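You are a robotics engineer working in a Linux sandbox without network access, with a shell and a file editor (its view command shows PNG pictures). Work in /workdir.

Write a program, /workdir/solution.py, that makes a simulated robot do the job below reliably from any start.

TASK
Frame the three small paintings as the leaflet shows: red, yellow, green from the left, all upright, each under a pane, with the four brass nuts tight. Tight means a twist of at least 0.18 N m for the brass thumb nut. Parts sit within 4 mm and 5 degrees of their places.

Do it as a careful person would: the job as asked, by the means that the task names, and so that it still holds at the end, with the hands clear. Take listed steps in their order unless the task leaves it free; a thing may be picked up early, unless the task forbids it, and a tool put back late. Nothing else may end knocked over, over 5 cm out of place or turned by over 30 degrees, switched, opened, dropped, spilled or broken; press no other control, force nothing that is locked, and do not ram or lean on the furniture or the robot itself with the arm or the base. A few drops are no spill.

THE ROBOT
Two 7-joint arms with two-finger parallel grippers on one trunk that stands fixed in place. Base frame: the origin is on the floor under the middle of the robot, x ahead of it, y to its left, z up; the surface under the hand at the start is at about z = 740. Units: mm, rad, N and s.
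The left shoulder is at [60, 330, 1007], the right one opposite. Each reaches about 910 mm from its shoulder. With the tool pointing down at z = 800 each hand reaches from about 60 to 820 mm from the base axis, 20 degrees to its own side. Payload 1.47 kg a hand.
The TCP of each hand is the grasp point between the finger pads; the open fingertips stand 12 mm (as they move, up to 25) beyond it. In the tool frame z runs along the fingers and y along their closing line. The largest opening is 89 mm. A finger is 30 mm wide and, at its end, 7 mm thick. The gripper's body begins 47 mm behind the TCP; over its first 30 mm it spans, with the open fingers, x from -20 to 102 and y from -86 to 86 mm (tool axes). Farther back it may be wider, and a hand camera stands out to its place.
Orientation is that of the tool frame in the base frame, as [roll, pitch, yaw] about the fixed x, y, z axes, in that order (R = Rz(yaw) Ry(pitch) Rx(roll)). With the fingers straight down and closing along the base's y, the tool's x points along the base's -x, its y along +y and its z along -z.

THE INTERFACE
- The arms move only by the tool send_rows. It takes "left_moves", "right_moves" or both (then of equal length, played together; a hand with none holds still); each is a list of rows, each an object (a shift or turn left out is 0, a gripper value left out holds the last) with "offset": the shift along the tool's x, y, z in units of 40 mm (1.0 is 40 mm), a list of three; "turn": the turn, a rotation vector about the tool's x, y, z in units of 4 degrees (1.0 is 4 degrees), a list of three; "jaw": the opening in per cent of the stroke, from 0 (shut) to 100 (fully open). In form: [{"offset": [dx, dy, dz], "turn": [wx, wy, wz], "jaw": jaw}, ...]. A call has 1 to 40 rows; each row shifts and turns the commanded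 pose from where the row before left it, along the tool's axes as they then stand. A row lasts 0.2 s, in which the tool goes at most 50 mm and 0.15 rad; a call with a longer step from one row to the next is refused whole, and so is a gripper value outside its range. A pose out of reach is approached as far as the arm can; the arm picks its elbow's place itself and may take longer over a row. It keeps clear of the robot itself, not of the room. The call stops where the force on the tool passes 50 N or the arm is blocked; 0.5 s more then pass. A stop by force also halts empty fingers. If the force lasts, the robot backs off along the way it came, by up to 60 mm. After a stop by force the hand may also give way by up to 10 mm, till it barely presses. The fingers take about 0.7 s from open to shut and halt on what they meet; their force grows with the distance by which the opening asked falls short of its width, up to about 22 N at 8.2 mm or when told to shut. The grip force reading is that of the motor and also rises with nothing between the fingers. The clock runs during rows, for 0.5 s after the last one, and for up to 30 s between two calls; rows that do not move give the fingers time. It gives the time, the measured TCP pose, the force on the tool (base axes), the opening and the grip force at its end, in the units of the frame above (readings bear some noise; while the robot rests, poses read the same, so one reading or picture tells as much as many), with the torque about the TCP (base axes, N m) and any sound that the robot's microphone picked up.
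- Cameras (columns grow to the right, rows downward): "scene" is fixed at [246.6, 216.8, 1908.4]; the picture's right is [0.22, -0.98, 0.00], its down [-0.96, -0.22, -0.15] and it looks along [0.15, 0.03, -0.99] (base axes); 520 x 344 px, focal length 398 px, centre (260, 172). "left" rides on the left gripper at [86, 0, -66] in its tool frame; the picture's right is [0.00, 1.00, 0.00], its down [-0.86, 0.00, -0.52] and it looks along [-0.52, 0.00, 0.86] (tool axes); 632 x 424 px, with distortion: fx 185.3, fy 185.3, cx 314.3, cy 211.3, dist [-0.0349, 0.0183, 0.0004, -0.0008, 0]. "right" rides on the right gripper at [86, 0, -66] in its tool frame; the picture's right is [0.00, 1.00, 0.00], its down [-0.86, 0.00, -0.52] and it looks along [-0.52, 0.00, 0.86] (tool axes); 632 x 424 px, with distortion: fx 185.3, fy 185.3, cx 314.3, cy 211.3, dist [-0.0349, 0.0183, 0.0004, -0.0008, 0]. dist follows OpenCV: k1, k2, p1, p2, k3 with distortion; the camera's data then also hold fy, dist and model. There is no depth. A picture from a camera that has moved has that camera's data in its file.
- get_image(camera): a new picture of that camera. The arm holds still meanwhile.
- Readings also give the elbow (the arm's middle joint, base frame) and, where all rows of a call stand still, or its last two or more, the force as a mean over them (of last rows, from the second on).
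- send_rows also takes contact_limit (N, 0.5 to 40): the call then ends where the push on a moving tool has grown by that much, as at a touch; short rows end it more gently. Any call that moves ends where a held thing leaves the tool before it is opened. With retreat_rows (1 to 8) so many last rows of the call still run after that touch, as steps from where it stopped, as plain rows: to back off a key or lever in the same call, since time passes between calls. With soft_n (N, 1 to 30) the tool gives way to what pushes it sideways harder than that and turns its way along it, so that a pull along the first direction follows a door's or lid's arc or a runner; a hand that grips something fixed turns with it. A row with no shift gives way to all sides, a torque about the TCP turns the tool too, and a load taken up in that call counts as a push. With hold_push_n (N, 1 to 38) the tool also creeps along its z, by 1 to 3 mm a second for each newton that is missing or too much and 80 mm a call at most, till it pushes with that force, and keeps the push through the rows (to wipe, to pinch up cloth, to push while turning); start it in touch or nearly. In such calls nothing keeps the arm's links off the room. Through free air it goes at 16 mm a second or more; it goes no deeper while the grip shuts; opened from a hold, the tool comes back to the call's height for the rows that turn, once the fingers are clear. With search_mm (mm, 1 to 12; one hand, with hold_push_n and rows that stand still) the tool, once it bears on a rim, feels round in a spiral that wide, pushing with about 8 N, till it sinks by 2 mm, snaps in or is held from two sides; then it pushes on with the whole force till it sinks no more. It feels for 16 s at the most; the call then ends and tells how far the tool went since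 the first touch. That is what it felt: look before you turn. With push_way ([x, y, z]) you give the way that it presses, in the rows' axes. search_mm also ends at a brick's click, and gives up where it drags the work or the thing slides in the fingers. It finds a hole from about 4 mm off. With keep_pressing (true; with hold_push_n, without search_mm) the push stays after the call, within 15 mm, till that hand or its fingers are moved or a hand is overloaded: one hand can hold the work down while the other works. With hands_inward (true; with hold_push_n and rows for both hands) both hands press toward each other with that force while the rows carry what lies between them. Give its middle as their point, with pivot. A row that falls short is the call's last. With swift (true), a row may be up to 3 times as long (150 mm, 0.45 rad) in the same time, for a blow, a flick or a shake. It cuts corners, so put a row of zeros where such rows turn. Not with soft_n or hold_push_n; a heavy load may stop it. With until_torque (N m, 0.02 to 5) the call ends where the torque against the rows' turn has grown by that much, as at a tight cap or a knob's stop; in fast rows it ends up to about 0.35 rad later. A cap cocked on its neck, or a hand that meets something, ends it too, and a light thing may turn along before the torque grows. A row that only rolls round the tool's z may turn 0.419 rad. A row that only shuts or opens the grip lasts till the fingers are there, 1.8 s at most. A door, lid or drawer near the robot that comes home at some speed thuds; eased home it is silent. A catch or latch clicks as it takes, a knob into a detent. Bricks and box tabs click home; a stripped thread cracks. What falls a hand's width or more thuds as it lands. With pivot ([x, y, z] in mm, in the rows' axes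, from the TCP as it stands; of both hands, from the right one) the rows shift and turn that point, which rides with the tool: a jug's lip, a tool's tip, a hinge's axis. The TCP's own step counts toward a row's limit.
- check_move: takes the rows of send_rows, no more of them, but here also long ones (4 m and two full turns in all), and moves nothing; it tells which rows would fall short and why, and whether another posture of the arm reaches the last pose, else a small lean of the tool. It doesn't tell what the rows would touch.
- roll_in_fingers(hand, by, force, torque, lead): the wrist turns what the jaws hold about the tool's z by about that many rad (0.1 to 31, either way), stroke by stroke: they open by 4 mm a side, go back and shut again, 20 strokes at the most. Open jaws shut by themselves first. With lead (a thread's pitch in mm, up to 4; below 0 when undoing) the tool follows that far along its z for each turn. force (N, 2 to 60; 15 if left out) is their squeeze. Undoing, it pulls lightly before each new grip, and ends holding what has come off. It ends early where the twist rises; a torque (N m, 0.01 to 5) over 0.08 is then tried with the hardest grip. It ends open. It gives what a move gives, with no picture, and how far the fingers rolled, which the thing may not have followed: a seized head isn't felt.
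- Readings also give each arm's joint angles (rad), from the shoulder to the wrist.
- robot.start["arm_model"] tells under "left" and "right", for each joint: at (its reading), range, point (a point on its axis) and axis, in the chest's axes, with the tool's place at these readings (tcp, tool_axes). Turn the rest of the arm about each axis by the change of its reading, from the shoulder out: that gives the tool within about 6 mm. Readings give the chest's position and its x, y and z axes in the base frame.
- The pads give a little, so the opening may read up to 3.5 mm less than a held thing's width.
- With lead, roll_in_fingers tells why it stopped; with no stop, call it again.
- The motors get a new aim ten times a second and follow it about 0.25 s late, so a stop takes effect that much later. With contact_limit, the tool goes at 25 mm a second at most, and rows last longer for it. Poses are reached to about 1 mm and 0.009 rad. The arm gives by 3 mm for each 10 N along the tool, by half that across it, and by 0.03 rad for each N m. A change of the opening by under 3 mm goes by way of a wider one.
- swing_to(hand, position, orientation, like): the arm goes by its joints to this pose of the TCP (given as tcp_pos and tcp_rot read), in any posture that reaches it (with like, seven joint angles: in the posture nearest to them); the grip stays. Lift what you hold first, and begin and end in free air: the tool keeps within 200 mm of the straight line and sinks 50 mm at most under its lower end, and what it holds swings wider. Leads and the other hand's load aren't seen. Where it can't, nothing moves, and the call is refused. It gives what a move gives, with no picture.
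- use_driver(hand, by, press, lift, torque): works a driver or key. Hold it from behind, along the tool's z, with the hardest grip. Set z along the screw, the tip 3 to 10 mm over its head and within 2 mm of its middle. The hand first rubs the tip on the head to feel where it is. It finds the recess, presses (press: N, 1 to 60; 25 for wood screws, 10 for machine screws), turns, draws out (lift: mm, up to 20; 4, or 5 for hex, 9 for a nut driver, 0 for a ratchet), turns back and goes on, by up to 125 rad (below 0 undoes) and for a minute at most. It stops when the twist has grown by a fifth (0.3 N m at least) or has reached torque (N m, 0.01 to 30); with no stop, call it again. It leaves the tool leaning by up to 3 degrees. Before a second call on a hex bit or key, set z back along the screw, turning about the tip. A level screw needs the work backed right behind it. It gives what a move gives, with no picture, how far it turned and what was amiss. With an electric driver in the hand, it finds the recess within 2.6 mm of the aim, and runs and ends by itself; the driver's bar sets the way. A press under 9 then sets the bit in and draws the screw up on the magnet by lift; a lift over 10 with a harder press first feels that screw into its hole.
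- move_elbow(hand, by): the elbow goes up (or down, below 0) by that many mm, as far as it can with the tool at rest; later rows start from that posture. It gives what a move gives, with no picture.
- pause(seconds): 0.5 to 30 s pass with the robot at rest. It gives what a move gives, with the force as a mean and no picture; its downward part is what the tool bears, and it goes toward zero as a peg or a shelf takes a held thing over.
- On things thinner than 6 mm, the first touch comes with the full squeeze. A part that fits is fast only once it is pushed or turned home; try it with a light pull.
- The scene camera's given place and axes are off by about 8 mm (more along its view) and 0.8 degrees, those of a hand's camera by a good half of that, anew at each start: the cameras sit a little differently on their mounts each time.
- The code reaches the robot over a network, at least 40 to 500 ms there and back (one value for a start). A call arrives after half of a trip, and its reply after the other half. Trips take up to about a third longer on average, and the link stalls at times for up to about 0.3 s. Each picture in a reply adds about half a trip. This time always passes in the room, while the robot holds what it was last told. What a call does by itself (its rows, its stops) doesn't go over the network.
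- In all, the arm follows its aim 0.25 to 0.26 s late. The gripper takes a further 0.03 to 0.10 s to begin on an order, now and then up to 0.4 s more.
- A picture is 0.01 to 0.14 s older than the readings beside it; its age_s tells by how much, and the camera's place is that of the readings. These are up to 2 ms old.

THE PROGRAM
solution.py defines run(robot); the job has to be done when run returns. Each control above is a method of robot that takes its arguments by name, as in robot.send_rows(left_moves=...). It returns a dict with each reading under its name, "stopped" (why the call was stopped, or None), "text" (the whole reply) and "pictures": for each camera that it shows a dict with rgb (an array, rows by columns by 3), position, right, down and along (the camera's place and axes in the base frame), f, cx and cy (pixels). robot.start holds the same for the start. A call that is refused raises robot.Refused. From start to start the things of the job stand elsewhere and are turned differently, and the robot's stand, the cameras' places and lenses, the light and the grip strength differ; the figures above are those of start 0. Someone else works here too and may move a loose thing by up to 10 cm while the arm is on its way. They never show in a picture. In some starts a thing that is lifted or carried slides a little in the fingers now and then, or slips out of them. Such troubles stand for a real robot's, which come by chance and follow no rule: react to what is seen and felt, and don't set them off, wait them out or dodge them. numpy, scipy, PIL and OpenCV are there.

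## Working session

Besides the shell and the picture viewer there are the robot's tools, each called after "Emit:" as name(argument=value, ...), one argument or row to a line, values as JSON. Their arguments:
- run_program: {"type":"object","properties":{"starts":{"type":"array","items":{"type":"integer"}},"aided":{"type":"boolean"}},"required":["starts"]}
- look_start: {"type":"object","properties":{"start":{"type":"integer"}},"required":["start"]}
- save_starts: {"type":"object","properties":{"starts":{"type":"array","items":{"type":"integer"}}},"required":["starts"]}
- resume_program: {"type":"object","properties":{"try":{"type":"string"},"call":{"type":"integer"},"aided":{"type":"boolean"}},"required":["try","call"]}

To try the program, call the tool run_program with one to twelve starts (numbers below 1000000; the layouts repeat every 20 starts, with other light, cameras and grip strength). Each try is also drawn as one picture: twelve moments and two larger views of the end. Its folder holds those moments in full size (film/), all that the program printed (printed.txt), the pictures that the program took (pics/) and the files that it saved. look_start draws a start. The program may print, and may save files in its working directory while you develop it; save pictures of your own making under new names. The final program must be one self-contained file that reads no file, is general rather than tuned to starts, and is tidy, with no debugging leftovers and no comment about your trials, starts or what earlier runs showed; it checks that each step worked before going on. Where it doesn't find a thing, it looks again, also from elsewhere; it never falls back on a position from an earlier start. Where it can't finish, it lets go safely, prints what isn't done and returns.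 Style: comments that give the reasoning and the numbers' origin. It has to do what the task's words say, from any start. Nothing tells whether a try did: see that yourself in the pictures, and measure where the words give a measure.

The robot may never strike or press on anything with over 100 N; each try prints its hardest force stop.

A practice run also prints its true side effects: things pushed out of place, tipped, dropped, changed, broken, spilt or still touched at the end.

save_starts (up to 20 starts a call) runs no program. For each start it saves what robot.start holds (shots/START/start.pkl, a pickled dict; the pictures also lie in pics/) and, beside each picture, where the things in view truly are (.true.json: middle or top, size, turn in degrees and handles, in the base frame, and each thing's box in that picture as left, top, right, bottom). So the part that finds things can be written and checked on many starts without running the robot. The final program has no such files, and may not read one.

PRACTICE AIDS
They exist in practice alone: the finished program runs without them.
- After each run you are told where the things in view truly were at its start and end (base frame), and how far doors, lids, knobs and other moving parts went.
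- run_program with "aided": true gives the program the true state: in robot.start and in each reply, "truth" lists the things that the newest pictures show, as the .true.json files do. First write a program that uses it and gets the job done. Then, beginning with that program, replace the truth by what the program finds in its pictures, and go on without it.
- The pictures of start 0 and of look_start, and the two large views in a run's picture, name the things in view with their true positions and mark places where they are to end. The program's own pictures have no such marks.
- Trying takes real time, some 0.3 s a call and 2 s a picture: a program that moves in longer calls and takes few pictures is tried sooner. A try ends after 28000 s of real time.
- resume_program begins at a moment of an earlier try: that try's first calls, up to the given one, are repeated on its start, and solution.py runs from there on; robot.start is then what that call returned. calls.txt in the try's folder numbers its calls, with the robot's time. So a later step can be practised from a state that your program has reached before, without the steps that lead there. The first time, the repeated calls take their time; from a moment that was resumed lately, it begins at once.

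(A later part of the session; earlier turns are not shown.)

```bash
cd /workdir && cat src/a_geo.py src/b_shapes.py src/c_vision.py
```

```text
import itertools

import cv2
import numpy as np
from scipy.spatial.transform import Rotation

TABLE = 740.0                # height of the table; the frame's own height is measured
UP = np.array([0.0, 0.0, 1.0])
DOWN = np.diag([-1.0, 1.0, -1.0, 1.0])     # tool pointing down, camera towards -x


class Trouble(Exception):
    """A step did not work; the text says which."""


# ---------------------------------------------------------------------------
# Poses: 4 x 4 matrices in mm; angles in degrees
# ---------------------------------------------------------------------------

def pose(place=(0, 0, 0), yaw=0.0, tilt=(0, 0, 0)):
    """Turned by yaw about z, then by the rotation vector tilt, then put at place."""
    result = np.eye(4)
    turn = Rotation.from_rotvec(np.radians(tilt)) * Rotation.from_rotvec(np.radians(yaw) * UP)
    result[:3, :3], result[:3, 3] = turn.as_matrix(), place
    return result


def inverse(matrix):
    return np.linalg.inv(matrix)


def apply(matrix, points):
    return np.asarray(points, float) @ matrix[:3, :3].T + matrix[:3, 3]


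def turn_of(matrix):
    return np.degrees(Rotation.from_matrix(matrix[:3, :3]).as_rotvec())


def tilt_of(matrix):
    """The rotation vector that leans the upright onto the pose's z axis."""
    axis = np.cross(UP, matrix[:3, 2])
    size = np.linalg.norm(axis)
    return axis * np.degrees(np.arctan2(size, matrix[2, 2])) / max(size, 1e-9)


def yaw_of(matrix):
    level = pose(tilt=-tilt_of(matrix)) @ matrix
    return np.degrees(np.arctan2(level[1, 0], level[0, 0]))


def lean_of(matrix):
    return np.linalg.norm(tilt_of(matrix))


def apart(a, b):
    """Level distance between two poses."""
    return np.linalg.norm(a[:2, 3] - b[:2, 3])


def unit(vectors):
    return vectors / np.maximum(np.linalg.norm(vectors, axis=-1, keepdims=True), 1e-9)


def ramp(value, zero, one):
    return np.clip((value - zero) / (one - zero), 0, 1)


def box(length, width, bottom, top, x=0.0, y=0.0):
    return np.array([[x - length / 2, y - width / 2, bottom], [x + length / 2, y + width / 2, top]])


def corners(where, solid):
    return apply(where, list(itertools.product(*solid.T)))


def rays_hit(eye, points, boxes, reach):
    """Which rays from eye through points meet a box within reach times the point's distance."""
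    way = points - eye
    way = np.where(abs(way) < 1e-9, 1e-9, way)
    hit = np.zeros(len(points), bool)
    for low, high in boxes:
        a, b = (low - eye) / way, (high - eye) / way
        enter, leave = np.minimum(a, b).max(1), np.maximum(a, b).min(1)
        hit |= (enter < leave) & (enter < reach) & (leave > 0)
    return hit
# ---------------------------------------------------------------------------
# The parts. Each has its origin in the middle of its underside. Sizes were
# measured with the hand cameras; every fit of the kit has 1 mm of play.
# ---------------------------------------------------------------------------

PITCH = 82.0                 # between pockets, and between the mount's windows
STUDS = [(x, y) for x in (-133.0, 133.0) for y in (-60.0, 60.0)]
POCKET_FLOOR, FRAME_TOP, MOUNT_TOP, RAIL_TOP, STUD_TOP = 14.0, 24.0, 28.0, 42.0, 50.0
# The leaflet is an A3 card that leans back; its origin is the middle of its foot. The box is
# 10 mm too large each way, and thick enough to take in the stand behind the card.
LEAFLET, LEAFLET_LEAN = box(60, 440, -10, 307, x=30), 30.0

# How an edge of each material shows: weights on log (R, G, B), and by how much that sum is
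# at least higher on the material than on what may lie behind it. Brass is yellow, or glares white.
# A pane is clear; only its side faces show, as teal lines.
CONTRAST = {'dark': [((0, -1.5, 1), 0.15)], 'ivory': [((0, 0, 1), 0.12)], 'print': [((0, 0, -1), 0.30)],
            'wood': [((1, -1, 0), 0.10)], 'brass': [((0, 1, -1), 0.25), ((1, 0, 0), 0.35)],
            'bore': [((0, 1, 0), 0.25)], 'teal': [((-1, 1, 0), 0.015)]}


class Edges:
    """Points on edges of one material, with the edge's direction and its two faces' normals."""

    def __init__(self, material, samples, solids=()):
        self.material, self.solids = material, solids
        self.point, self.along, self.face, self.other = (np.array(a, float) for a in zip(*samples))


def rectangle(length, width, z, x=0.0, face=1, hollow=False, step=5.0):
    """Samples round the rim of a top (face 1) or underside (-1), short of the corners."""
    for axis, sign in itertools.product((0, 1), (-1, 1)):
        normal, along = np.eye(3)[axis] * sign, np.eye(3)[1 - axis]
        half, span = (length, width)[axis] / 2, (length, width)[1 - axis] / 2 - 2.5
        for t in np.linspace(-span, span, max(5, int(2 * span / step))):
            yield normal * half + along * t + (x, 0, z), along, face * UP, -normal if hollow else normal


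def circle(radius, z, x=0.0, y=0.0, face=1, hollow=False, count=16):
    for angle in np.arange(count) * 2 * np.pi / count:
        normal = np.array([np.cos(angle), np.sin(angle), 0])
        yield normal * radius + (x, y, z), np.cross(UP, normal), face * UP, -normal if hollow else normal


def cylinder_side(radius, heights, x=0.0, y=0.0, count=24):
    """Lines up a cylinder's side; in each view two of them are its outline."""
    half = pose(yaw=180 / count)[:3, :3]
    for z in heights:
        for point, _, _, normal in circle(radius, z, x, y, count=count):
            yield point, UP, half @ normal, half.T @ normal


def block(solid):
    """Samples on the twelve edges of a box that is centred on the z axis."""
    (_, _, bottom), (x, y, top) = solid
    yield from rectangle(2 * x, 2 * y, top)
    yield from rectangle(2 * x, 2 * y, bottom, face=-1)
    for i, j, z in itertools.product((-1, 1), (-1, 1), np.linspace(bottom + 2, top - 2, 2)):
        yield (i * x, j * y, z), UP, (i, 0, 0), (0, j, 0)


def stud_edges(bottom):
    """The studs as far as they stand out above the given height."""
    heights = np.arange(bottom + 2, STUD_TOP - 1, 1.5)
    return Edges('brass', [s for x, y in STUDS for s in itertools.chain(
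        circle(3, STUD_TOP, x, y), cylinder_side(3, heights, x, y))])


class Shape:
    """What is known of a kind of part.

    edges   what a pose is fitted to
    colour, stencil   the map and the pattern (+1 on the part, -1 off it) that it is searched with
    turns   the yaws that leave it the same
    holds   ways to grip it: (x, y, yaw of the tool, width)
    depth   how far below its top the fingertips go
    """

    def __init__(self, name, size, edges, colour, stencil, turns=(0, 180), holds=(), depth=0.0):
        self.name, self.size, self.edges = name, np.array(size, float), edges
        self.colour, self.stencil = colour, stencil
        self.turns, self.holds, self.depth = turns, holds, depth
        self.solid = box(size[0], size[1], 0, size[2])
        self.view_yaw = 0 if colour == 'wood' else 90
        self.least = 0.45


def within(x, y, length, width):
    return (abs(x) <= length / 2) & (abs(y) <= width / 2)


def in_windows(x, y, length, width):
    return sum(within(x - k * PITCH, y, length, width) for k in (-1, 0, 1)) > 0


def patch(length, width):
    """A filled oblong in a clear border, whose ends count as much as its sides."""
    return lambda x, y: (1.0 * within(x, y, length - 4, width - 4)
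                         - within(x, abs(y) - width / 2 - 7, length, 8) / length * width
                         - within(abs(x) - length / 2 - 7, y, 8, width))


def frame_shape():
    # Pockets 54 x 78, joined by a channel 28 wide that breaks their long sides.
    pockets = [s for k in (-1, 0, 1) for s in rectangle(54, 78, FRAME_TOP, k * PITCH, hollow=True)
               if abs(s[0][1]) > 16]
    edges = [Edges('dark', [*rectangle(290, 144, FRAME_TOP), *pockets])]
    return Shape('frame back', (290, 144, FRAME_TOP), edges, 'dark',
                 lambda x, y: (1.0 * (within(x, y, 286, 140) & ~in_windows(x, y, 58, 82) & (abs(y) > 16))
                               - in_windows(x, y, 48, 72) - (within(x, y, 322, 176) & ~within(x, y, 302, 156))),
                 holds=[(k * PITCH, y, 0, 33) for k in (-1, 0, 1) for y in (-55.5, 55.5)], depth=7)


def mount_shape():
    windows = [s for k in (-1, 0, 1) for s in rectangle(46, 70, 4, k * PITCH, hollow=True)]
    # The stencil leaves out the border, so that it also fits once the rails cover that.
    return Shape('window mount', (290, 144, 4), [Edges('ivory', [*rectangle(290, 144, 4), *windows])], 'ivory',
                 lambda x, y: 1.0 * (within(x, y, 238, 92) & ~in_windows(x, y, 50, 74)) - in_windows(x, y, 42, 66),
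                 holds=[(x, y, 90, 36) for y in (0, -15, 15) for x in (-41, 41)], depth=4.8)


# A pad begins 3 mm above the fingertip, so a plate must be gripped deeper than that.
PLATE_HOLDS = [(0, y, 90, 52) for y in (0, -10, 10, -20, 20)]


def painting_shape(colour):
    # The print inside the white border shows from every side and on every ground.
    edges = Edges('print', rectangle(47, 71, 6, step=3))
    return Shape(colour + ' painting', (52, 76, 6), [edges], colour, patch(47, 71), (0,), PLATE_HOLDS, 4.4)


def pane_shape():
    return Shape('pane', (52, 76, 4), [Edges('teal', rectangle(52, 76, 2, step=3))], 'teal',
                 lambda x, y: (1.0 * (within(x, y, 54, 78) & ~within(x, y, 49, 73))
                               - (within(x, y, 42, 66) | within(x, y, 70, 94) & ~within(x, y, 62, 86))),
                 holds=PLATE_HOLDS, depth=4.2)


def rail_shape(name, length, hole, tongue, holds):
    """Rails meet in half laps: tongues 24 long and 7 thick, below (0) or on top (7)."""
    slab, body = box(length, 24, tongue, tongue + 7), box(length - 48, 24, 7 - tongue, 14 - tongue)
    outline = [s for solid in (slab, body) for s in block(solid)
               if s[0][2] != 7 or abs(s[0][0]) > length / 2 - 23]
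    holes = [s for x in (-hole, hole) for s in circle(4, tongue + 7, x, hollow=True)]
    return Shape(name, (length, 24, 14), [Edges('wood', outline, (slab, body)), Edges('bore', holes)], 'wood',
                 patch(length, 26), holds=[(x, 0, 0, 24) for x in holds], depth=10.5)


def nut_shape():
    outline = [*circle(12.2, 13.6, count=24), *circle(12.2, 0.4, face=-1, count=24), *cylinder_side(12.4, (3, 7, 11))]
    edges = [Edges('brass', outline), Edges('bore', circle(3.3, 14, hollow=True))]
    return Shape('nut', (26, 26, 14), edges, 'brass',
                 lambda x, y: 1.0 * (np.hypot(x, y) < 12) - (abs(np.hypot(x, y) - 21) < 3),
                 range(0, 360, 30), [(0, 0, yaw, 26) for yaw in range(0, 180, 30)], 10.5)


FRAME, MOUNT, PANE, NUT = frame_shape(), mount_shape(), pane_shape(), nut_shape()
PAINTINGS = [painting_shape(colour) for colour in ('red', 'yellow', 'green')]
SHORT_RAIL = rail_shape('short rail', 144, 60, 0, (0, -15, 15, -28, 28))
LONG_RAIL = rail_shape('long rail', 290, 133, 7, (-50, 50, -70, 70, -90, 90, 0))
# ---------------------------------------------------------------------------
# Pictures
# ---------------------------------------------------------------------------

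def fingertip(width):
    """How far the fingertips stand beyond the TCP: they swing on links 55 mm long."""
    return np.sqrt(55.0 ** 2 - (width / 2 - 8.9) ** 2) - 29.3


class Camera:
    """A hand camera, with what has been learnt about how it really sits."""

    def __init__(self):
        self.correction = np.eye(4)      # in the camera's own axes
        self.offsets = []                # its given place less the one that follows from the tool's reading
        self.table = None                # the table's colour in its latest picture that showed enough of it

    def offset(self):
        return np.median(self.offsets, 0)


class View:
    """One picture of a hand camera."""

    def __init__(self, picture, camera, tool, width):
        self.camera, self.lens, self.width = camera, picture, width
        self.given = np.eye(4)
        axes = np.array([picture[k] for k in ('right', 'down', 'along')]).T
        self.given[:3, :3], self.given[:3, 3] = Rotation.from_matrix(axes).as_matrix(), picture['position']
        self.tool = tool
        camera.offsets.append(self.given[:3, 3] - apply(tool, (86.4, 0, -66.4)))
        # Blurred edges lie where they should if the grey values are raised to 1.5.
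        self.image = (np.asarray(picture['rgb'], np.float32)[..., :3] / 255) ** 1.5
        self.free, self.colours = self.not_gripper(), None

    def maps(self):
        self.colours = self.colours or colour_maps(self)
        return self.colours

    def eye(self):
        """The camera's pose, in the frame of this hand's own readings."""
        return pose(-self.camera.offset()) @ self.given @ self.camera.correction

    def project(self, points):
        local = apply(inverse(self.eye()), points)
        depth = np.maximum(local[..., 2], 1.0)
        x, y = (np.clip(local[..., i] / depth, -2.5, 2.5) for i in (0, 1))
        k1, k2, p1, p2, k3 = self.lens['dist']
        r2 = x * x + y * y
        radial = 1 + r2 * (k1 + r2 * (k2 + r2 * k3))
        u = x * radial + 2 * p1 * x * y + p2 * (r2 + 2 * x * x)
        v = y * radial + 2 * p2 * x * y + p1 * (r2 + 2 * y * y)
        return np.stack([self.lens['f'] * u + self.lens['cx'] - CENTRE,
                         self.lens['fy'] * v + self.lens['cy'] - CENTRE], -1)

    def not_gripper(self):
        """Mask of the pixels that neither the fingers nor the gripper's body cover."""
        free = np.ones(self.image.shape[:2], np.uint8)
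        half, tip = self.width / 2, fingertip(self.width)
        solids = [[(x, side * (half + y), z) for x in (-17, 17)
                   for y, z in ((0, tip), (9, tip), (0, tip - 48), (24, tip - 36), (50, tip - 70))]
                  for side in (-1, 1)]
        solids.append([(x, y, -43) for x in (-20, 42) for y in (-75, 75)])
        for solid in solids:
            outline = self.project(apply(self.tool, solid))
            cv2.fillConvexPoly(free, cv2.convexHull(outline.round().astype(np.int32)), 0)
        free = cv2.erode(free, np.ones((7, 7), np.uint8), borderType=cv2.BORDER_CONSTANT, borderValue=0)
        return free.astype(np.float32)

    def sees(self, points):
        ahead = apply(inverse(self.eye()), points)[..., 2] > 20
        return ahead & (sample(self.free, self.project(points), cv2.INTER_NEAREST) > 0)


CENTRE = 0.3


def sample(image, pixels, how=cv2.INTER_LINEAR):
    grid = pixels.astype(np.float32).reshape(len(pixels), -1, 2)
    return cv2.remap(image, grid, None, how).reshape(pixels.shape[:-1] + image.shape[2:])


def log_colour(values):
    """Log of the grey values; the small constant quiets the grain in the dark."""
    return np.log(np.maximum(values, 0) + 0.01) / 1.5


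def trace(view, edges, where, radius, screens=()):
    """Look for edges up to radius mm beside where they should be, if the part's pose is `where`.

    Gives, for the points in view: the points, the picture's normals there, the pixels found, and
    which were found at all. screens are (pose, box) of things that may stand in the way.
    """
    eye = view.eye()[:3, 3]
    local_eye = apply(inverse(where), eye)
    sight = unit(local_eye - edges.point)
    facing, other = (sight * edges.face).sum(1), (sight * edges.other).sum(1)
    outward = edges.other
    if edges.material == 'teal':
        keep = abs(other) > 0.12                     # a side face seen edge on has no width
    elif edges.material in ('print', 'bore'):
        keep = facing > 0.2
    else:
        keep = (facing > 0.02) != (other > 0.02)     # only outlines: creases show too weakly
        outward = edges.face + edges.other
        keep &= ~rays_hit(local_eye, edges.point + 0.5 * outward, edges.solids, np.inf)
    points = apply(where, edges.point)
    keep &= view.sees(points)
    for screen, solid in screens:
        back = inverse(screen)
        keep &= ~rays_hit(apply(back, eye), apply(back, points), [solid + [[-2], [2]]], 1)
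    if not keep.any():
        return np.zeros((0, 3)), np.zeros((0, 2)), np.zeros((0, 2)), np.zeros(0, bool)
    points, turn = points[keep], where[:3, :3].T
    pixels = view.project(points)
    along = unit(view.project(points + 0.1 * edges.along[keep] @ turn) - pixels)
    normal = along[:, ::-1] * (1, -1)
    outward = view.project(points + 0.1 * outward[keep] @ turn) - pixels
    normal *= np.where((normal * outward).sum(1) < 0, -1, 1)[:, None]

    # Colour profiles across the edge in half pixels, each the mean of three.
    limit = np.clip(radius * view.lens['f'] / np.linalg.norm(points - eye, axis=1), 1.5, 16)
    steps = np.arange(-np.ceil(limit.max()) - 4, np.ceil(limit.max()) + 4.1, 0.5)
    line = pixels[:, None] + normal[:, None] * steps[:, None]
    colour = sum(sample(view.image, line + k * along[:, None], cv2.INTER_CUBIC) for k in (-1, 0, 1)) / 3
    value = log_colour(colour) @ np.array([np.divide(*way) for way in CONTRAST[edges.material]]).T

    def beside(values, by):
        return np.roll(values, -by, 1)

    if edges.material == 'teal':
        value = sum(beside(value[..., 0], by) for by in range(-2, 3)) / 5
        strength = value - (beside(value, -7) + beside(value, 7)) / 2
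        contrast = value - np.maximum(beside(value, -7), beside(value, 7))
    else:
        strength = np.linalg.norm(beside(colour, 1) - beside(colour, -1), axis=2)
        contrast = (beside(value, -3) - beside(value, 3)).max(2)
    before, after = beside(strength, -1), beside(strength, 1)
    peak = (strength >= before) & (strength > after) & (contrast > 1) & (abs(steps) <= limit[:, None])
    score = peak * np.sqrt(abs(strength)) * ramp(contrast, 0, 3) / (1 + (steps / limit[:, None]) ** 2)
    best = (np.arange(len(points)), score.argmax(1))
    bend = before[best] - 2 * strength[best] + after[best]
    found = steps[best[1]] + 0.25 * (before[best] - after[best]) / np.minimum(bend, -1e-9)
    return points, normal, pixels + normal * found[:, None], score[best] > 0


def misfit(view, points, normal, found):
    """How many pixels the points lie beside their edges, and how that changes as they move."""
    pixels = view.project(points)
    slope = np.stack([((view.project(points + 0.01 * axis) - pixels) * normal).sum(1) * 100 for axis in np.eye(3)], 1)
    return ((pixels - found) * normal).sum(1), slope


def leverage(slope, points, about):
    """The change of the misfit with a shift (mm) and turn (degrees) of the points in the axes of `about`."""
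    moment = np.cross(points - about[:3, 3], slope)
    return np.hstack([slope @ about[:3, :3], np.radians(moment @ about[:3, :3])])


def nudged(where, step):
    return where @ pose(step[:3], tilt=step[3:])


# How far a pose is believed beforehand: shifts in mm and turns in degrees, in the part's axes.
LOOSE = (10, 10, 6, 15, 15, 10)
LEVEL = (10, 10, 6, 0.01, 0.01, 10)
SLIDING = (10, 10, 0.01, 0.01, 0.01, 10)


class Fit:
    """A pose that is being fitted to edges. support: the share of the edge points in view that agree."""

    def __init__(self, edges, where, belief, screens=()):
        self.edges, self.start, self.belief, self.screens = edges, where, np.array(belief, float), screens
        self.pose, self.support, self.count, self.spread = where, 0.0, 0, np.array(belief, float)


def refine(fits, views, radii=(6, 4, 2.5, 1.5, 1.0), camera=None):
    """Move the fits onto the edges in the views, searching ever closer.

    With a camera given, how it sits on the hand is fitted along with them.
    """
    size = 6 * len(fits) + 6
    for radius in radii:
        traces, totals = [], np.zeros(len(fits))
        for (k, fit), view in itertools.product(enumerate(fits), views):
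            parts = [trace(view, edges, fit.pose, radius, fit.screens) for edges in fit.edges]
            points, normal, found, good = (np.concatenate(column) for column in zip(*parts))
            totals[k] += len(points)
            if good.any():
                traces.append((k, view, apply(inverse(fit.pose), points[good]), normal[good], found[good]))
        for _ in range(3):
            matrix, vector, agreeing = np.zeros((size, size)), np.zeros(size), np.zeros(len(fits))
            for k, view, local, normal, found in traces:
                points = apply(fits[k].pose, local)
                error, slope = misfit(view, points, normal, found)
                rows = np.zeros((len(points), size))
                rows[:, 6 * k:6 * k + 6] = leverage(slope, points, fits[k].pose)
                if camera:
                    rows[:, -6:] = -leverage(slope, points, view.eye())
                # Each point counts as good to half a pixel; stray ones hardly count.
                weight = 4 / (1 + (error / (0.35 * radius)) ** 2)
                matrix += rows.T @ (rows * weight[:, None])
                vector -= rows.T @ (error * weight)
                agreeing[k] += (abs(error) < 0.7).sum()
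            # The mount of a camera is off by some 5 mm and half a degree.
            drift = [inverse(fit.start) @ fit.pose for fit in fits] + [camera.correction if camera else np.eye(4)]
            belief = np.concatenate([fit.belief for fit in fits] + [(5, 5, 5, 0.5, 0.5, 0.5)])
            matrix += np.diag(belief ** -2.0)
            vector -= np.concatenate([np.r_[d[:3, 3], turn_of(d)] for d in drift]) / belief ** 2
            step = np.linalg.solve(matrix, vector)
            for k, fit in enumerate(fits):
                fit.pose = nudged(fit.pose, step[6 * k:6 * k + 6])
            if camera:
                camera.correction = nudged(camera.correction, step[-6:])
    spread = np.sqrt(np.diag(np.linalg.inv(matrix)))
    for k, fit in enumerate(fits):
        fit.count, fit.support, fit.spread = agreeing[k], agreeing[k] / max(totals[k], 1), spread[6 * k:6 * k + 6]
    return fits[0]


def support(edges, where, view):
    """The share of a part's edge points in one view that lie on edges."""
    return refine([Fit(edges, where, [0.01] * 6)], [view], (1.0,)).support
```

```bash
cd /workdir && cat src/d_search.py src/e_hand.py
```

```text
# ---------------------------------------------------------------------------
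# Searching: colour maps, laid out as seen from above, and matched with stencils
# ---------------------------------------------------------------------------

def colour_maps(view):
    """For each material, how much each pixel looks like it (0 to 1).

    Colours are log ratios to the green table's, which takes out the light and the camera's cast.
    """
    logs = log_colour(cv2.GaussianBlur(view.image, (0, 0), 0.6))
    colour = np.dstack([logs[..., 1], logs[..., 0] - logs[..., 1], logs[..., 2] - logs[..., 1]])
    light, red, blue = colour.transpose(2, 0, 1)
    table = (abs((red + blue) / 2 + 0.185) < 0.115) & (abs(red - blue) < 0.45) & (light > -1.15) & (view.free > 0)
    if table.sum() > 4000 or view.camera.table is None:
        view.camera.table = np.median(colour[table] if table.any() else colour.reshape(-1, 3), 0)
    light, red, blue = (colour - view.camera.table).astype(np.float32).transpose(2, 0, 1)
    grey, warm = (red + blue) / 2, red - blue
    lines = cv2.morphologyEx(-red, cv2.MORPH_TOPHAT, np.ones((11, 11), np.uint8))
    return {
        'table': ramp(abs(grey), 0.07, 0.035) * ramp(abs(warm), 0.2, 0.12) * ramp(light, -0.9, -0.7),
        'dark': ramp(light, -0.15, -0.4) * ramp(grey, 0.04, 0.08) * ramp(warm, 0.25, 0.12),
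        'ivory': ramp(light, -0.05, 0.15) * ramp(grey, 0.02, 0.05) * ramp(warm, 0.3, 0.2),
        'wood': ramp(red, 0.2, 0.3) * ramp(red, 0.75, 0.6) * ramp(blue, -0.45, -0.3) * ramp(light, 0.3, 0.1),
        'brass': ramp(blue, -0.3, -0.55) * ramp(red, 0.08, 0.18),
        'red': ramp(red, 0.45, 0.62) * ramp(light, -1.1, -0.9),
        'yellow': ramp(blue, -0.4, -0.7) * ramp(red, 0.0, 0.1) * ramp(red, 0.6, 0.45),
        'green': ramp(red, 0.0, -0.12) * ramp(blue, -0.15, -0.35),
        'teal': ramp(lines, 0.015, 0.06) * ramp(blue, -0.25, -0.1) * ramp(red, 0.25, 0.15),
    }


class Sheet:
    """A piece of a level plane, in square cells, and where the views show them."""

    def __init__(self, views, low, high, height, step, leaflet=None):
        self.views, self.step, self.low = views, step, np.array(low[:2], float)
        xs, ys = (np.arange(low[i], high[i], step) for i in (0, 1))
        self.points = np.stack(np.broadcast_arrays(xs[:, None], ys[None], height), -1).astype(float)
        self.pixels, self.weights = [view.project(self.points) for view in views], []
        for view in views:
            eye = view.eye()[:3, 3]
            seen = view.sees(self.points)
            if leaflet is not None:
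                back = inverse(leaflet)
                hidden = rays_hit(apply(back, eye), apply(back, self.points.reshape(-1, 3)), [LEAFLET], 1)
                seen &= ~hidden.reshape(seen.shape)
            # The nearest, steepest view counts most.
            self.weights.append(seen * ((eye[2] - height) / np.linalg.norm(self.points - eye, axis=2)) ** 8)

    def layers(self, colour):
        return [sample(view.maps()[colour], pixels) * (weight > 0)
                for view, pixels, weight in zip(self.views, self.pixels, self.weights)]

    def blend(self, colour):
        total = sum(layer * weight for layer, weight in zip(self.layers(colour), self.weights))
        return (total / np.maximum(sum(self.weights), 1e-12)).astype(np.float32)

    def cells(self, points):
        """Points as OpenCV wants them for drawing on a layer."""
        return ((np.asarray(points)[:, :2] - self.low) / self.step)[:, ::-1].round().astype(np.int32)

    def polygon(self, points):
        mask = np.zeros(self.points.shape[:2], np.uint8)
        return cv2.fillConvexPoly(mask, cv2.convexHull(self.cells(points)), 1) > 0

    def match(self, layers, stencil, size, yaws):
        """For each cell the best score of the stencil centred there, and the yaw it had.

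        The score is a layer's mean on the stencil's plus side less that on its minus side.
        """
        count = int(size / self.step) + 1
        x, y = np.mgrid[-count:count + 1, -count:count + 1] * self.step
        best, best_yaw = np.full(layers[0].shape, -np.inf), np.zeros(layers[0].shape)
        for yaw in yaws:
            c, s = np.cos(np.radians(yaw)), np.sin(np.radians(yaw))
            kernel = stencil(c * x + s * y, c * y - s * x)
            plus, minus = np.maximum(kernel, 0), np.maximum(-kernel, 0)
            kernel = (plus / plus.sum() - minus / max(minus.sum(), 1)).astype(np.float32)
            score = np.max([cv2.filter2D(layer.astype(np.float32), -1, kernel, borderType=cv2.BORDER_CONSTANT)
                            for layer in layers], 0)
            best_yaw[score > best] = yaw
            best = np.maximum(best, score)
        return best, best_yaw


def candidates(shape, sheet, allowed, count):
    """The likeliest level poses of a shape on the sheet, best first, with their scores."""
    reach = np.hypot(*shape.size[:2]) / 2
    # Yaws so close that the corners are at most 2.5 mm, or a fortieth of the length, off.
    yaws = [0] if shape is NUT else np.arange(-90, 90, np.degrees(max(4, reach / 20) / reach))
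    # Glare hides a nut or a pane's sides in some views, and the thin lines of two views do not coincide.
    layers = sheet.layers(shape.colour) if shape in (NUT, PANE) else [sheet.blend(shape.colour)]
    score, yaw = sheet.match([layer * allowed for layer in layers], shape.stencil, reach + 24, yaws)
    for _ in range(count):
        cell = np.unravel_index(score.argmax(), score.shape)
        where = pose(sheet.points[cell] - shape.size[2] * UP, yaw[cell])
        yield score[cell], where
        score[sheet.polygon(corners(where, shape.solid * (1.6, 1.6, 1)))] = -np.inf


def find_leaflet(views, frame):
    """The leaflet's pose, from its foot: paper behind a line, the table before it and beside it."""
    far = corners(frame, FRAME.solid)[:, 0].max()
    sheet = Sheet(views, (far - 100, -450), (far + 350, 800), TABLE + 4, 2.0)
    paper = sheet.blend('ivory') - sheet.blend('table') - sheet.blend('dark') / 2

    def foot(x, y):
        return (1.0 * within(x - 8, y, 14, 416) - within(x + 8, y, 14, 416)
                - 4.0 * within(x - 6, abs(y) - 232, 12, 24))

    score, yaw = sheet.match([paper], foot, 250, np.arange(-20, 20.1, 1.0))
    score[sheet.points[..., 0] < far - 30] = -np.inf
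    cell = np.unravel_index(score.argmax(), score.shape)
    return pose(sheet.points[cell], yaw[cell]) @ pose(tilt=(0, LEAFLET_LEAN, 0))


def bare_table(sheet):
    """Where some view sees the table itself; specks and scribbles on it are passed over."""
    bare = (np.max(sheet.layers('table'), 0) > 0.5).astype(np.uint8)
    for operation, size in ((cv2.MORPH_OPEN, 2), (cv2.MORPH_CLOSE, 5), (cv2.MORPH_OPEN, 5)):
        bare = cv2.morphologyEx(bare, operation, np.ones((size, size), np.uint8))
    return bare
# ---------------------------------------------------------------------------
# One arm
# ---------------------------------------------------------------------------

STROKE = 88.7
SAFE = TABLE + 70            # nothing on the table is higher than a nut resting on a stud (63)
WRIST_BACK = 247.0           # from the TCP to the wrist's bending joint, by the arm's model
REACH = 636.0                # upper arm and forearm are 647 together; the rest is kept to correct with
WRIST_RANGE = 140.0          # the last joint ends at 175, and the elbow's swing takes up to 30 of that


def tool_pose(place, yaw, tilt=(0, 0, 0)):
    """The tool pointing down; at yaw 0 its camera is towards -x, at 180 towards +x."""
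    return pose(place, yaw, tilt) @ DOWN


def finger_points(width):
    """Points on the outside of both fingers and their links, in the tool's axes."""
    tip = fingertip(width)
    return np.array([(x, side * (width / 2 + y), tip - back) for side in (-1, 1) for x in (-15, 0, 15)
                     for y, back in ((0, 0), (7, 0), (11, 15), (22, 33), (42, 60))])


# The camera's housing and the gripper's body.
BODY_POINTS = np.array([(x, side * y, z) for side in (-1, 1)
                        for x, y, z in ((104, 24, -47), (104, 24, -90), (45, 70, -90), (-40, 70, -90))])


class Hand:
    """Every move is worked out from the measured pose, so the arm's errors do not add up."""

    def __init__(self, robot, side):
        self.robot, self.side, self.reply = robot, side, robot.start
        self.outward = 1 if side == 'left' else -1
        self.shoulder = np.array(robot.start['chest position']) + (60, 330 * self.outward, 0)
        self.camera = Camera()
        self.part = None         # what it holds ...
        self.held = None         # ... that part's pose in the tool's axes ...
        self.grip_width = None   # ... and the opening that it was gripped with

    def read(self, name):
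        return self.reply[f'{self.side}_{name}']

    def tool(self):
        tool = pose(self.read('tcp_pos'))
        tool[:3, :3] = Rotation.from_euler('xyz', self.read('tcp_rot')).as_matrix()
        return tool

    def bearing(self, tool):
        x, y, _ = apply(tool, (0, 0, -WRIST_BACK)) - self.shoulder
        return np.degrees(np.arctan2(y, x))

    def wrist(self, tool):
        """About how far the last joint is from the middle of its range at this pose."""
        return (yaw_of(tool @ DOWN) - self.bearing(tool)) % 360 - 180

    def stretch(self, tool):
        """How far the forearm's end must be from the shoulder; it lies 76 mm beside the tool's axis."""
        way = apply(tool, (0, 0, -WRIST_BACK)) - self.shoulder
        along = way @ tool[:3, 2]
        return np.hypot(np.linalg.norm(way - along * tool[:3, 2]) - 76, along)

    def within_reach(self, tool):
        """The same pose, drawn towards the shoulder as far as it takes."""
        inward = unit((self.shoulder - tool[:3, 3]) * (1, 1, 0))
        for _ in range(200):
            if self.stretch(tool) <= REACH:
                break
            tool = pose(4 * inward) @ tool
        return tool

    def outline(self):
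        """Points on the gripper and on what it holds, in the tool's axes."""
        points = [finger_points(self.read('width')), BODY_POINTS]
        if self.part:
            points.append(corners(self.held, self.part.shape.solid))
        return np.vstack(points)

    def line(self, start, goal, step=45.0, unwound=None):
        """Poses from start to goal, a row apart. The yaw goes the way that the last joint can."""
        yaws = [self.bearing(tool) + 180 + self.wrist(tool) for tool in (start, goal)]
        if unwound is not None:
            yaws[0] += 360 * np.round((unwound - self.wrist(start)) / 360)
        ends = np.array([np.r_[tool[:3, 3], yaw, tilt_of(tool @ DOWN)] for tool, yaw in zip((start, goal), yaws)])
        way = ends[1] - ends[0]
        count = int(max(np.linalg.norm(way[:3]) / step, (abs(way[3]) + np.linalg.norm(way[4:])) / 8)) + 1
        return [tool_pose(at[:3], at[3], at[4:]) for at in np.linspace(*ends, count + 1)[1:]]

    def last_joint(self):
        return self.outward * np.degrees(self.read('joint angles')[6])

    def send(self, rows, **options):
        """Play rows; tells whether they were stopped."""
        for first in range(0, len(rows), 40):
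            self.reply = self.robot.send_rows(**{self.side + '_moves': rows[first:first + 40]}, **options)
            if self.reply['stopped']:
                break
        stopped = self.reply['stopped']
        if self.part and ('left the tool' in (stopped or '') or self.read('width') < self.grip_width - 4):
            part, self.part = self.part, None
            part.pose = self.tool() @ self.held
            part.pose = pose((*part.pose[:2, 3], TABLE + 8), yaw_of(part.pose))
            raise Trouble(f'the {part.shape.name} slipped out of the {self.side} hand')
        return stopped

    def follow(self, path, opening=None, rest=2):
        """Go through poses in free air. The arm creeps on for a while, hence the rows of rest."""
        rows, last = [], self.tool()
        for tool in path:
            step = inverse(last) @ tool
            rows.append({'offset': (step[:3, 3] / 40).tolist(), 'turn': (turn_of(step) / 4).tolist()})
            last = tool
        if opening is not None:
            rows[0]['jaw'] = min(100.0, 100 * opening / STROKE)
        if self.send(rows + [{}] * rest):
            raise Trouble(f'the {self.side} hand met something on its way')

    def go(self, goal, step=45.0, rest=2):
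        self.follow(self.line(self.tool(), goal, step), rest=rest)

    def rise(self, by):
        self.go(pose(by * UP) @ self.tool(), step=15.0, rest=0)

    def align(self, goal, points, tolerance, tries=8):
        """Correct until none of the points (tool axes) is farther than tolerance from where it should be.

        Each move ends with a new error of its own, so only part of what is left is corrected.
        """
        for attempt in range(tries):
            tool = self.tool()
            miss = np.linalg.norm(apply(goal, points) - apply(tool, points), axis=1).max()
            if miss < tolerance * (1 + attempt / tries):
                return
            error, gain = inverse(tool) @ goal, 0.9 if miss > 2.5 else 0.65
            self.follow([tool @ pose(gain * error[:3, 3], tilt=gain * turn_of(error))], rest=1)

    def feel(self, way, force):
        """Move by way (base axes) until the push has grown by force; gives how much of it was left."""
        start, length = self.tool(), np.linalg.norm(way)
        count = int(length / (1.5 if length < 12 else 3.0)) + 1
        self.send([{'offset': (start[:3, :3].T @ way / count / 40).tolist()}] * count, contact_limit=force)
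        return length - (self.tool()[:3, 3] - start[:3, 3]) @ way / length

    def jaw(self, opening):
        self.send([{'jaw': min(100.0, 100 * opening / STROKE)}])

    def release(self):
        """Open a little: the fingers are still beside the part, and maybe beside others."""
        part, self.part = self.part, None
        part.pose = self.tool() @ self.held
        self.jaw(self.grip_width + 12)

    def tips(self):
        """The height of the lowest fingertip."""
        return apply(self.tool(), finger_points(self.read('width')))[:, 2].min()

    def view(self):
        picture = self.robot.get_image(camera=self.side)['pictures'][self.side]
        return View(picture, self.camera, self.tool(), self.read('width'))
```

```bash
cd /workdir && cat src/f_room.py
```

```text
# ---------------------------------------------------------------------------
# What is known of the table, and plans that fit into it
# ---------------------------------------------------------------------------

AREA = (180, -640), (960, 900)       # the part of the room that the hands can reach, and a little more


class Part:
    def __init__(self, shape, where):
        self.shape, self.pose = shape, where


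class Seat:
    """Where a part belongs, in the frame's axes.

    entry   the height of the part's underside at which it first meets a rim or a stud
    lean_to   the way in which it may be pushed for its neighbours to have room
    """

    def __init__(self, shape, place, yaw, entry, lean_to=(0, 0, 0)):
        self.shape, self.pose, self.entry, self.lean_to = shape, pose(place, yaw), entry, np.array(lean_to)

    def goals(self, frame):
        return [frame @ self.pose @ pose(yaw=turn) for turn in self.shape.turns]

    def holds(self, frame, where):
        """Is a part at this pose in the seat? The play allows about 2 mm at the corners."""
        mine = corners(where, self.shape.solid)
        return any(np.all(abs(corners(goal, self.shape.solid) - mine) < (3.5, 3.5, 2.5)) for goal in self.goals(frame))


# The leaflet's steps. Seen with the paintings upright, the frame's x runs to the right.
STEPS = [
    [Seat(shape, (k * PITCH, 0, POCKET_FLOOR), 0, FRAME_TOP) for k, shape in zip((-1, 0, 1), PAINTINGS)],
    [Seat(PANE, (k * PITCH, 0, POCKET_FLOOR + 6), 0, FRAME_TOP) for k in (-1, 0, 1)],
    [Seat(MOUNT, (0, 0, FRAME_TOP), 0, STUD_TOP)],
    [Seat(SHORT_RAIL, (k * 133, 0, MOUNT_TOP), 90, STUD_TOP, (k, 0, 0)) for k in (-1, 1)],
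    [Seat(LONG_RAIL, (0, k * 60, MOUNT_TOP), 0, STUD_TOP - 7, (0, k, 0)) for k in (-1, 1)],
    [Seat(NUT, (x, y, RAIL_TOP), 0, STUD_TOP) for x, y in STUDS],
]


class Grip:
    """A way to hold a shape: the tool's pose in the part's axes."""

    def __init__(self, shape, rank, flip, lean):
        x, y, yaw, self.width = shape.holds[rank]
        self.lean = lean
        self.tool = (pose((x, y, shape.size[2] - shape.depth), yaw + flip) @ pose(tilt=(0, lean, 0))
                     @ tool_pose(fingertip(self.width) * UP, 0))
        # A long rail's end shows in the picture only if it is the near one and lies under the camera.
        unseen_end = shape is LONG_RAIL and x * self.tool[0, 0] <= 0
        self.cost = 0.3 * np.hypot(x, y) / 10 + abs(lean) / 4 + 3 * unseen_end


def grips_of(shape):
    # A thin plate may be fetched with the tool leaning, which reaches 4 mm farther for each degree.
    leans = (0, -10, 10, -20, 20) if shape.holds is PLATE_HOLDS else (0,)
    return [Grip(shape, *way) for way in itertools.product(range(len(shape.holds)), (0, 180), leans)]


class Move:
    """One hand takes a part to a goal: its seat, or (seat None) a place to be picked up from again."""

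    def __init__(self, cost, hand=None, grip=None, goal=None, seat=None):
        self.cost, self.hand, self.grip, self.goal, self.seat = cost, hand, grip, goal, seat


def cheapest(moves):
    return min(moves, key=lambda move: move.cost, default=Move(np.inf))


def clearance(points, where, solid):
    local = apply(inverse(where), points)
    return np.linalg.norm(np.maximum(np.maximum(solid[0] - local, local - solid[1]), 0), axis=1).min()


class Room:
    def __init__(self, hands):
        self.hands = hands
        self.frame = self.leaflet = None
        self.loose = []          # parts that were seen lying about
        self.filled = []         # seats that have their part
        self.rests = []          # level places that a part was taken from
        self.sheet = self.bare = self.rim = None     # the table from above, its free cells, its outline

    def has(self, shape):
        return any(seat.shape is shape for seat in self.filled)

    def frame_solids(self):
        top = max([FRAME_TOP] + [seat.pose[2, 3] + seat.shape.size[2] for seat in self.filled])
        return [box(290, 144, 0, top)] + [box(6, 6, 0, STUD_TOP, x, y) for x, y in STUDS]

    def clear_of_furniture(self, points):
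        """Clear of the leaflet, and of the robot's stand with the feet of the arms?"""
        if self.leaflet is not None and clearance(points, self.leaflet, LEAFLET + [[-10, 0, 0], [0, 0, 0]]) == 0:
            return False
        return points[:, 0].min() > 135

    def pose_cost(self, hand, tool, width):
        """Infinite if the hand cannot work at this pose; above zero near its limits."""
        stretch = max(hand.stretch(tool), hand.stretch(pose(50 * UP) @ tool))
        wrist = abs(hand.wrist(tool)) + lean_of(tool @ DOWN) * 0.7
        if stretch > REACH or wrist > WRIST_RANGE:
            return np.inf
        if not self.clear_of_furniture(apply(tool, np.vstack([finger_points(width + 14), BODY_POINTS]))):
            return np.inf
        return max(0, stretch - REACH + 12) / 6 + max(0, wrist - 100) / 20

    def grip_cost(self, hand, part, where, grip):
        """The same for gripping a part at `where`, with the room that the fingers have there."""
        tool = where @ grip.tool
        cost = grip.cost + self.pose_cost(hand, tool, grip.width)
        if np.isinf(cost):
            return cost
        points = apply(tool, np.vstack([finger_points(grip.width + 14), BODY_POINTS]))
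        others = [(other.pose, other.shape.solid) for other in self.loose if other is not part]
        others += [(self.frame, solid) for solid in self.frame_solids()]
        gap = min(clearance(points, *other) for other in others)
        return cost + max(0, 6 - gap) * 1.5 + max(0, TABLE - points[:, 2].min())

    def seat_cost(self, hand, goal, grip, shape):
        """The same for putting a part into its seat; a nut is turned there in strokes of 140 degrees."""
        tool = goal @ grip.tool
        if shape is not NUT:
            return np.inf if grip.lean else self.pose_cost(hand, tool, grip.width)
        sweep = [self.pose_cost(hand, tool @ pose(yaw=turn), grip.width) for turn in range(0, 141, 20)]
        return max(sweep) if hand.wrist(tool) > 0 else np.inf

    def seat_costs(self, seat, frame):
        """For each hand and grip the best way to seat the part."""
        return [cheapest(Move(self.seat_cost(hand, goal, grip, seat.shape), hand, grip, goal, seat)
                         for goal in seat.goals(frame))
                for hand in self.hands for grip in grips_of(seat.shape)]

    def moves_from(self, part, where, endings):
        for end in endings:
            if np.isfinite(end.cost):
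                yield Move(end.cost + self.grip_cost(end.hand, part, where, end.grip),
                           end.hand, end.grip, end.goal, end.seat)

    def direct(self, part, seat):
        return cheapest(self.moves_from(part, part.pose, self.seat_costs(seat, self.frame)))

    def free_cells(self, but=None):
        free = self.bare.copy()
        for where, solid in [(part.pose, part.shape.solid) for part in self.loose if part is not but]:
            free[self.sheet.polygon(corners(where, solid + [[-6], [6]]))] = 0
        return free

    def resting_places(self, part, keep_free):
        """Level poses at which the part can be put down, the nearest to both arms first."""
        free = self.free_cells(but=part)
        free[self.sheet.polygon(corners(self.frame, FRAME.solid + [[-12], [12]]))] = 0
        if keep_free is not None:
            free[self.sheet.polygon(keep_free)] = 0
        length, width, _ = part.shape.size
        # The fingers need 16 mm on the two sides that they hold; elsewhere 6 will do.
        length, width = (length + 32, width + 12) if part.shape.holds[0][2] else (length + 12, width + 32)
        places = []
        for yaw in range(0, 180, 30):
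            score, _ = self.sheet.match([free], lambda x, y: 1.0 * within(x, y, length, width),
                                        np.hypot(length, width) / 2, [yaw])
            # The middle of a free patch is safer than its edge, so the patches are thinned first.
            fits = (score > 0.999).astype(np.uint8)
            depth = cv2.distanceTransform(fits, cv2.DIST_L2, 3)
            fits = (depth > 0) & (depth >= np.minimum(cv2.dilate(depth, np.ones((9, 9), np.uint8)), 4))
            _, first = np.unique(self.sheet.points[fits] // 24, axis=0, return_index=True)
            places += [pose(point, yaw) for point in self.sheet.points[fits][first]]
        if keep_free is None:
            places += [rest.pose for rest in self.rests if np.array_equal(rest.shape.size[:2], part.shape.size[:2])
                       and all(apart(rest.pose, other.pose) > 70 for other in self.loose)]
        middle = pose((470, 0, 0))
        return sorted(places, key=lambda where: apart(where, middle) + 0.3 * apart(where, part.pose))

    def by_way_of_table(self, part, seat, starts=None, keep_free=None):
        """The best move to a resting place from which the part can then be seated.

        starts limits the hands and grips, as for a part that is already held.
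        """
        starts = starts or [Move(self.grip_cost(hand, part, part.pose, grip), hand, grip)
                            for hand in self.hands for grip in grips_of(part.shape)]
        starts = sorted((move for move in starts if np.isfinite(move.cost)), key=lambda move: move.cost)[:8]
        endings = self.seat_costs(seat, self.frame) if seat else []
        found = []
        for place in self.resting_places(part, keep_free):
            for where in (place, place @ pose(yaw=180)):
                move = cheapest(Move(start.cost + self.grip_cost(start.hand, part, where, start.grip),
                                     start.hand, start.grip, where) for start in starts)
                if seat and np.isfinite(move.cost):
                    move.cost += cheapest(self.moves_from(part, where, endings)).cost
                if np.isfinite(move.cost):
                    found.append(move)
            if len(found) > 24:
                break
        return cheapest(found)

    def plan(self, part, seat):
        move = self.direct(part, seat)
        if move.cost > 12:
            detour = self.by_way_of_table(part, seat)
            detour.cost += 12
            move = cheapest([move, detour])
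        return move

    def workable(self, frame):
        """Can every empty seat be reached if the frame lies there? The nuts' are the hardest."""
        seats = [seat for step in STEPS[::-1] for seat in step if seat not in self.filled]
        return all(np.isfinite(cheapest(self.seat_costs(seat, frame)).cost) for seat in seats)

    def frame_shift(self):
        """The shortest slide of the frame over the bare table that makes it workable.

        Gives the shift, the corners of the ground that it sweeps, and the loose parts in the way.
        """
        free = self.bare.copy()
        # Beside a part the table was hidden from the cameras for some 15 mm.
        for where, solid in [(part.pose, part.shape.solid) for part in self.loose] + [(self.frame, FRAME.solid)]:
            free[self.sheet.polygon(corners(where, solid + [[-16], [16]]))] = 1
        # It may overhang the table's edge by a little.
        free[self.sheet.polygon(widened(self.rim, 25)) & ~self.sheet.polygon(widened(self.rim, -8))] = 1
        options = []
        for shift in itertools.product(range(-130, 41, 10), range(-100, 101, 10), [0]):
            solid = FRAME.solid + [[-5], [5]]
            swept = np.vstack([corners(self.frame, solid), corners(pose(shift) @ self.frame, solid)])
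            cells = self.sheet.polygon(swept)
            if np.count_nonzero(cells & (free == 0)) < 12:
                blocking = [part for part in self.loose
                            if (cells & self.sheet.polygon(corners(part.pose, part.shape.solid))).any()]
                options.append((np.linalg.norm(shift) + 80 * len(blocking), np.array(shift, float), swept, blocking))
        for _, shift, swept, blocking in sorted(options, key=lambda option: option[0]):
            # 5 mm short of the aim must do too, for the frame gives a little in the fingers.
            if shift.any() and self.workable(pose(shift - 5 * unit(shift)) @ self.frame):
                return shift, swept, blocking
        raise Trouble('there is no place for the frame at which the hands reach all of it')


def widened(outline, by):
    """A convex outline with its corners moved out along both axes."""
    return outline + by * np.sign(outline - (outline.min(0) + outline.max(0)) / 2)
```

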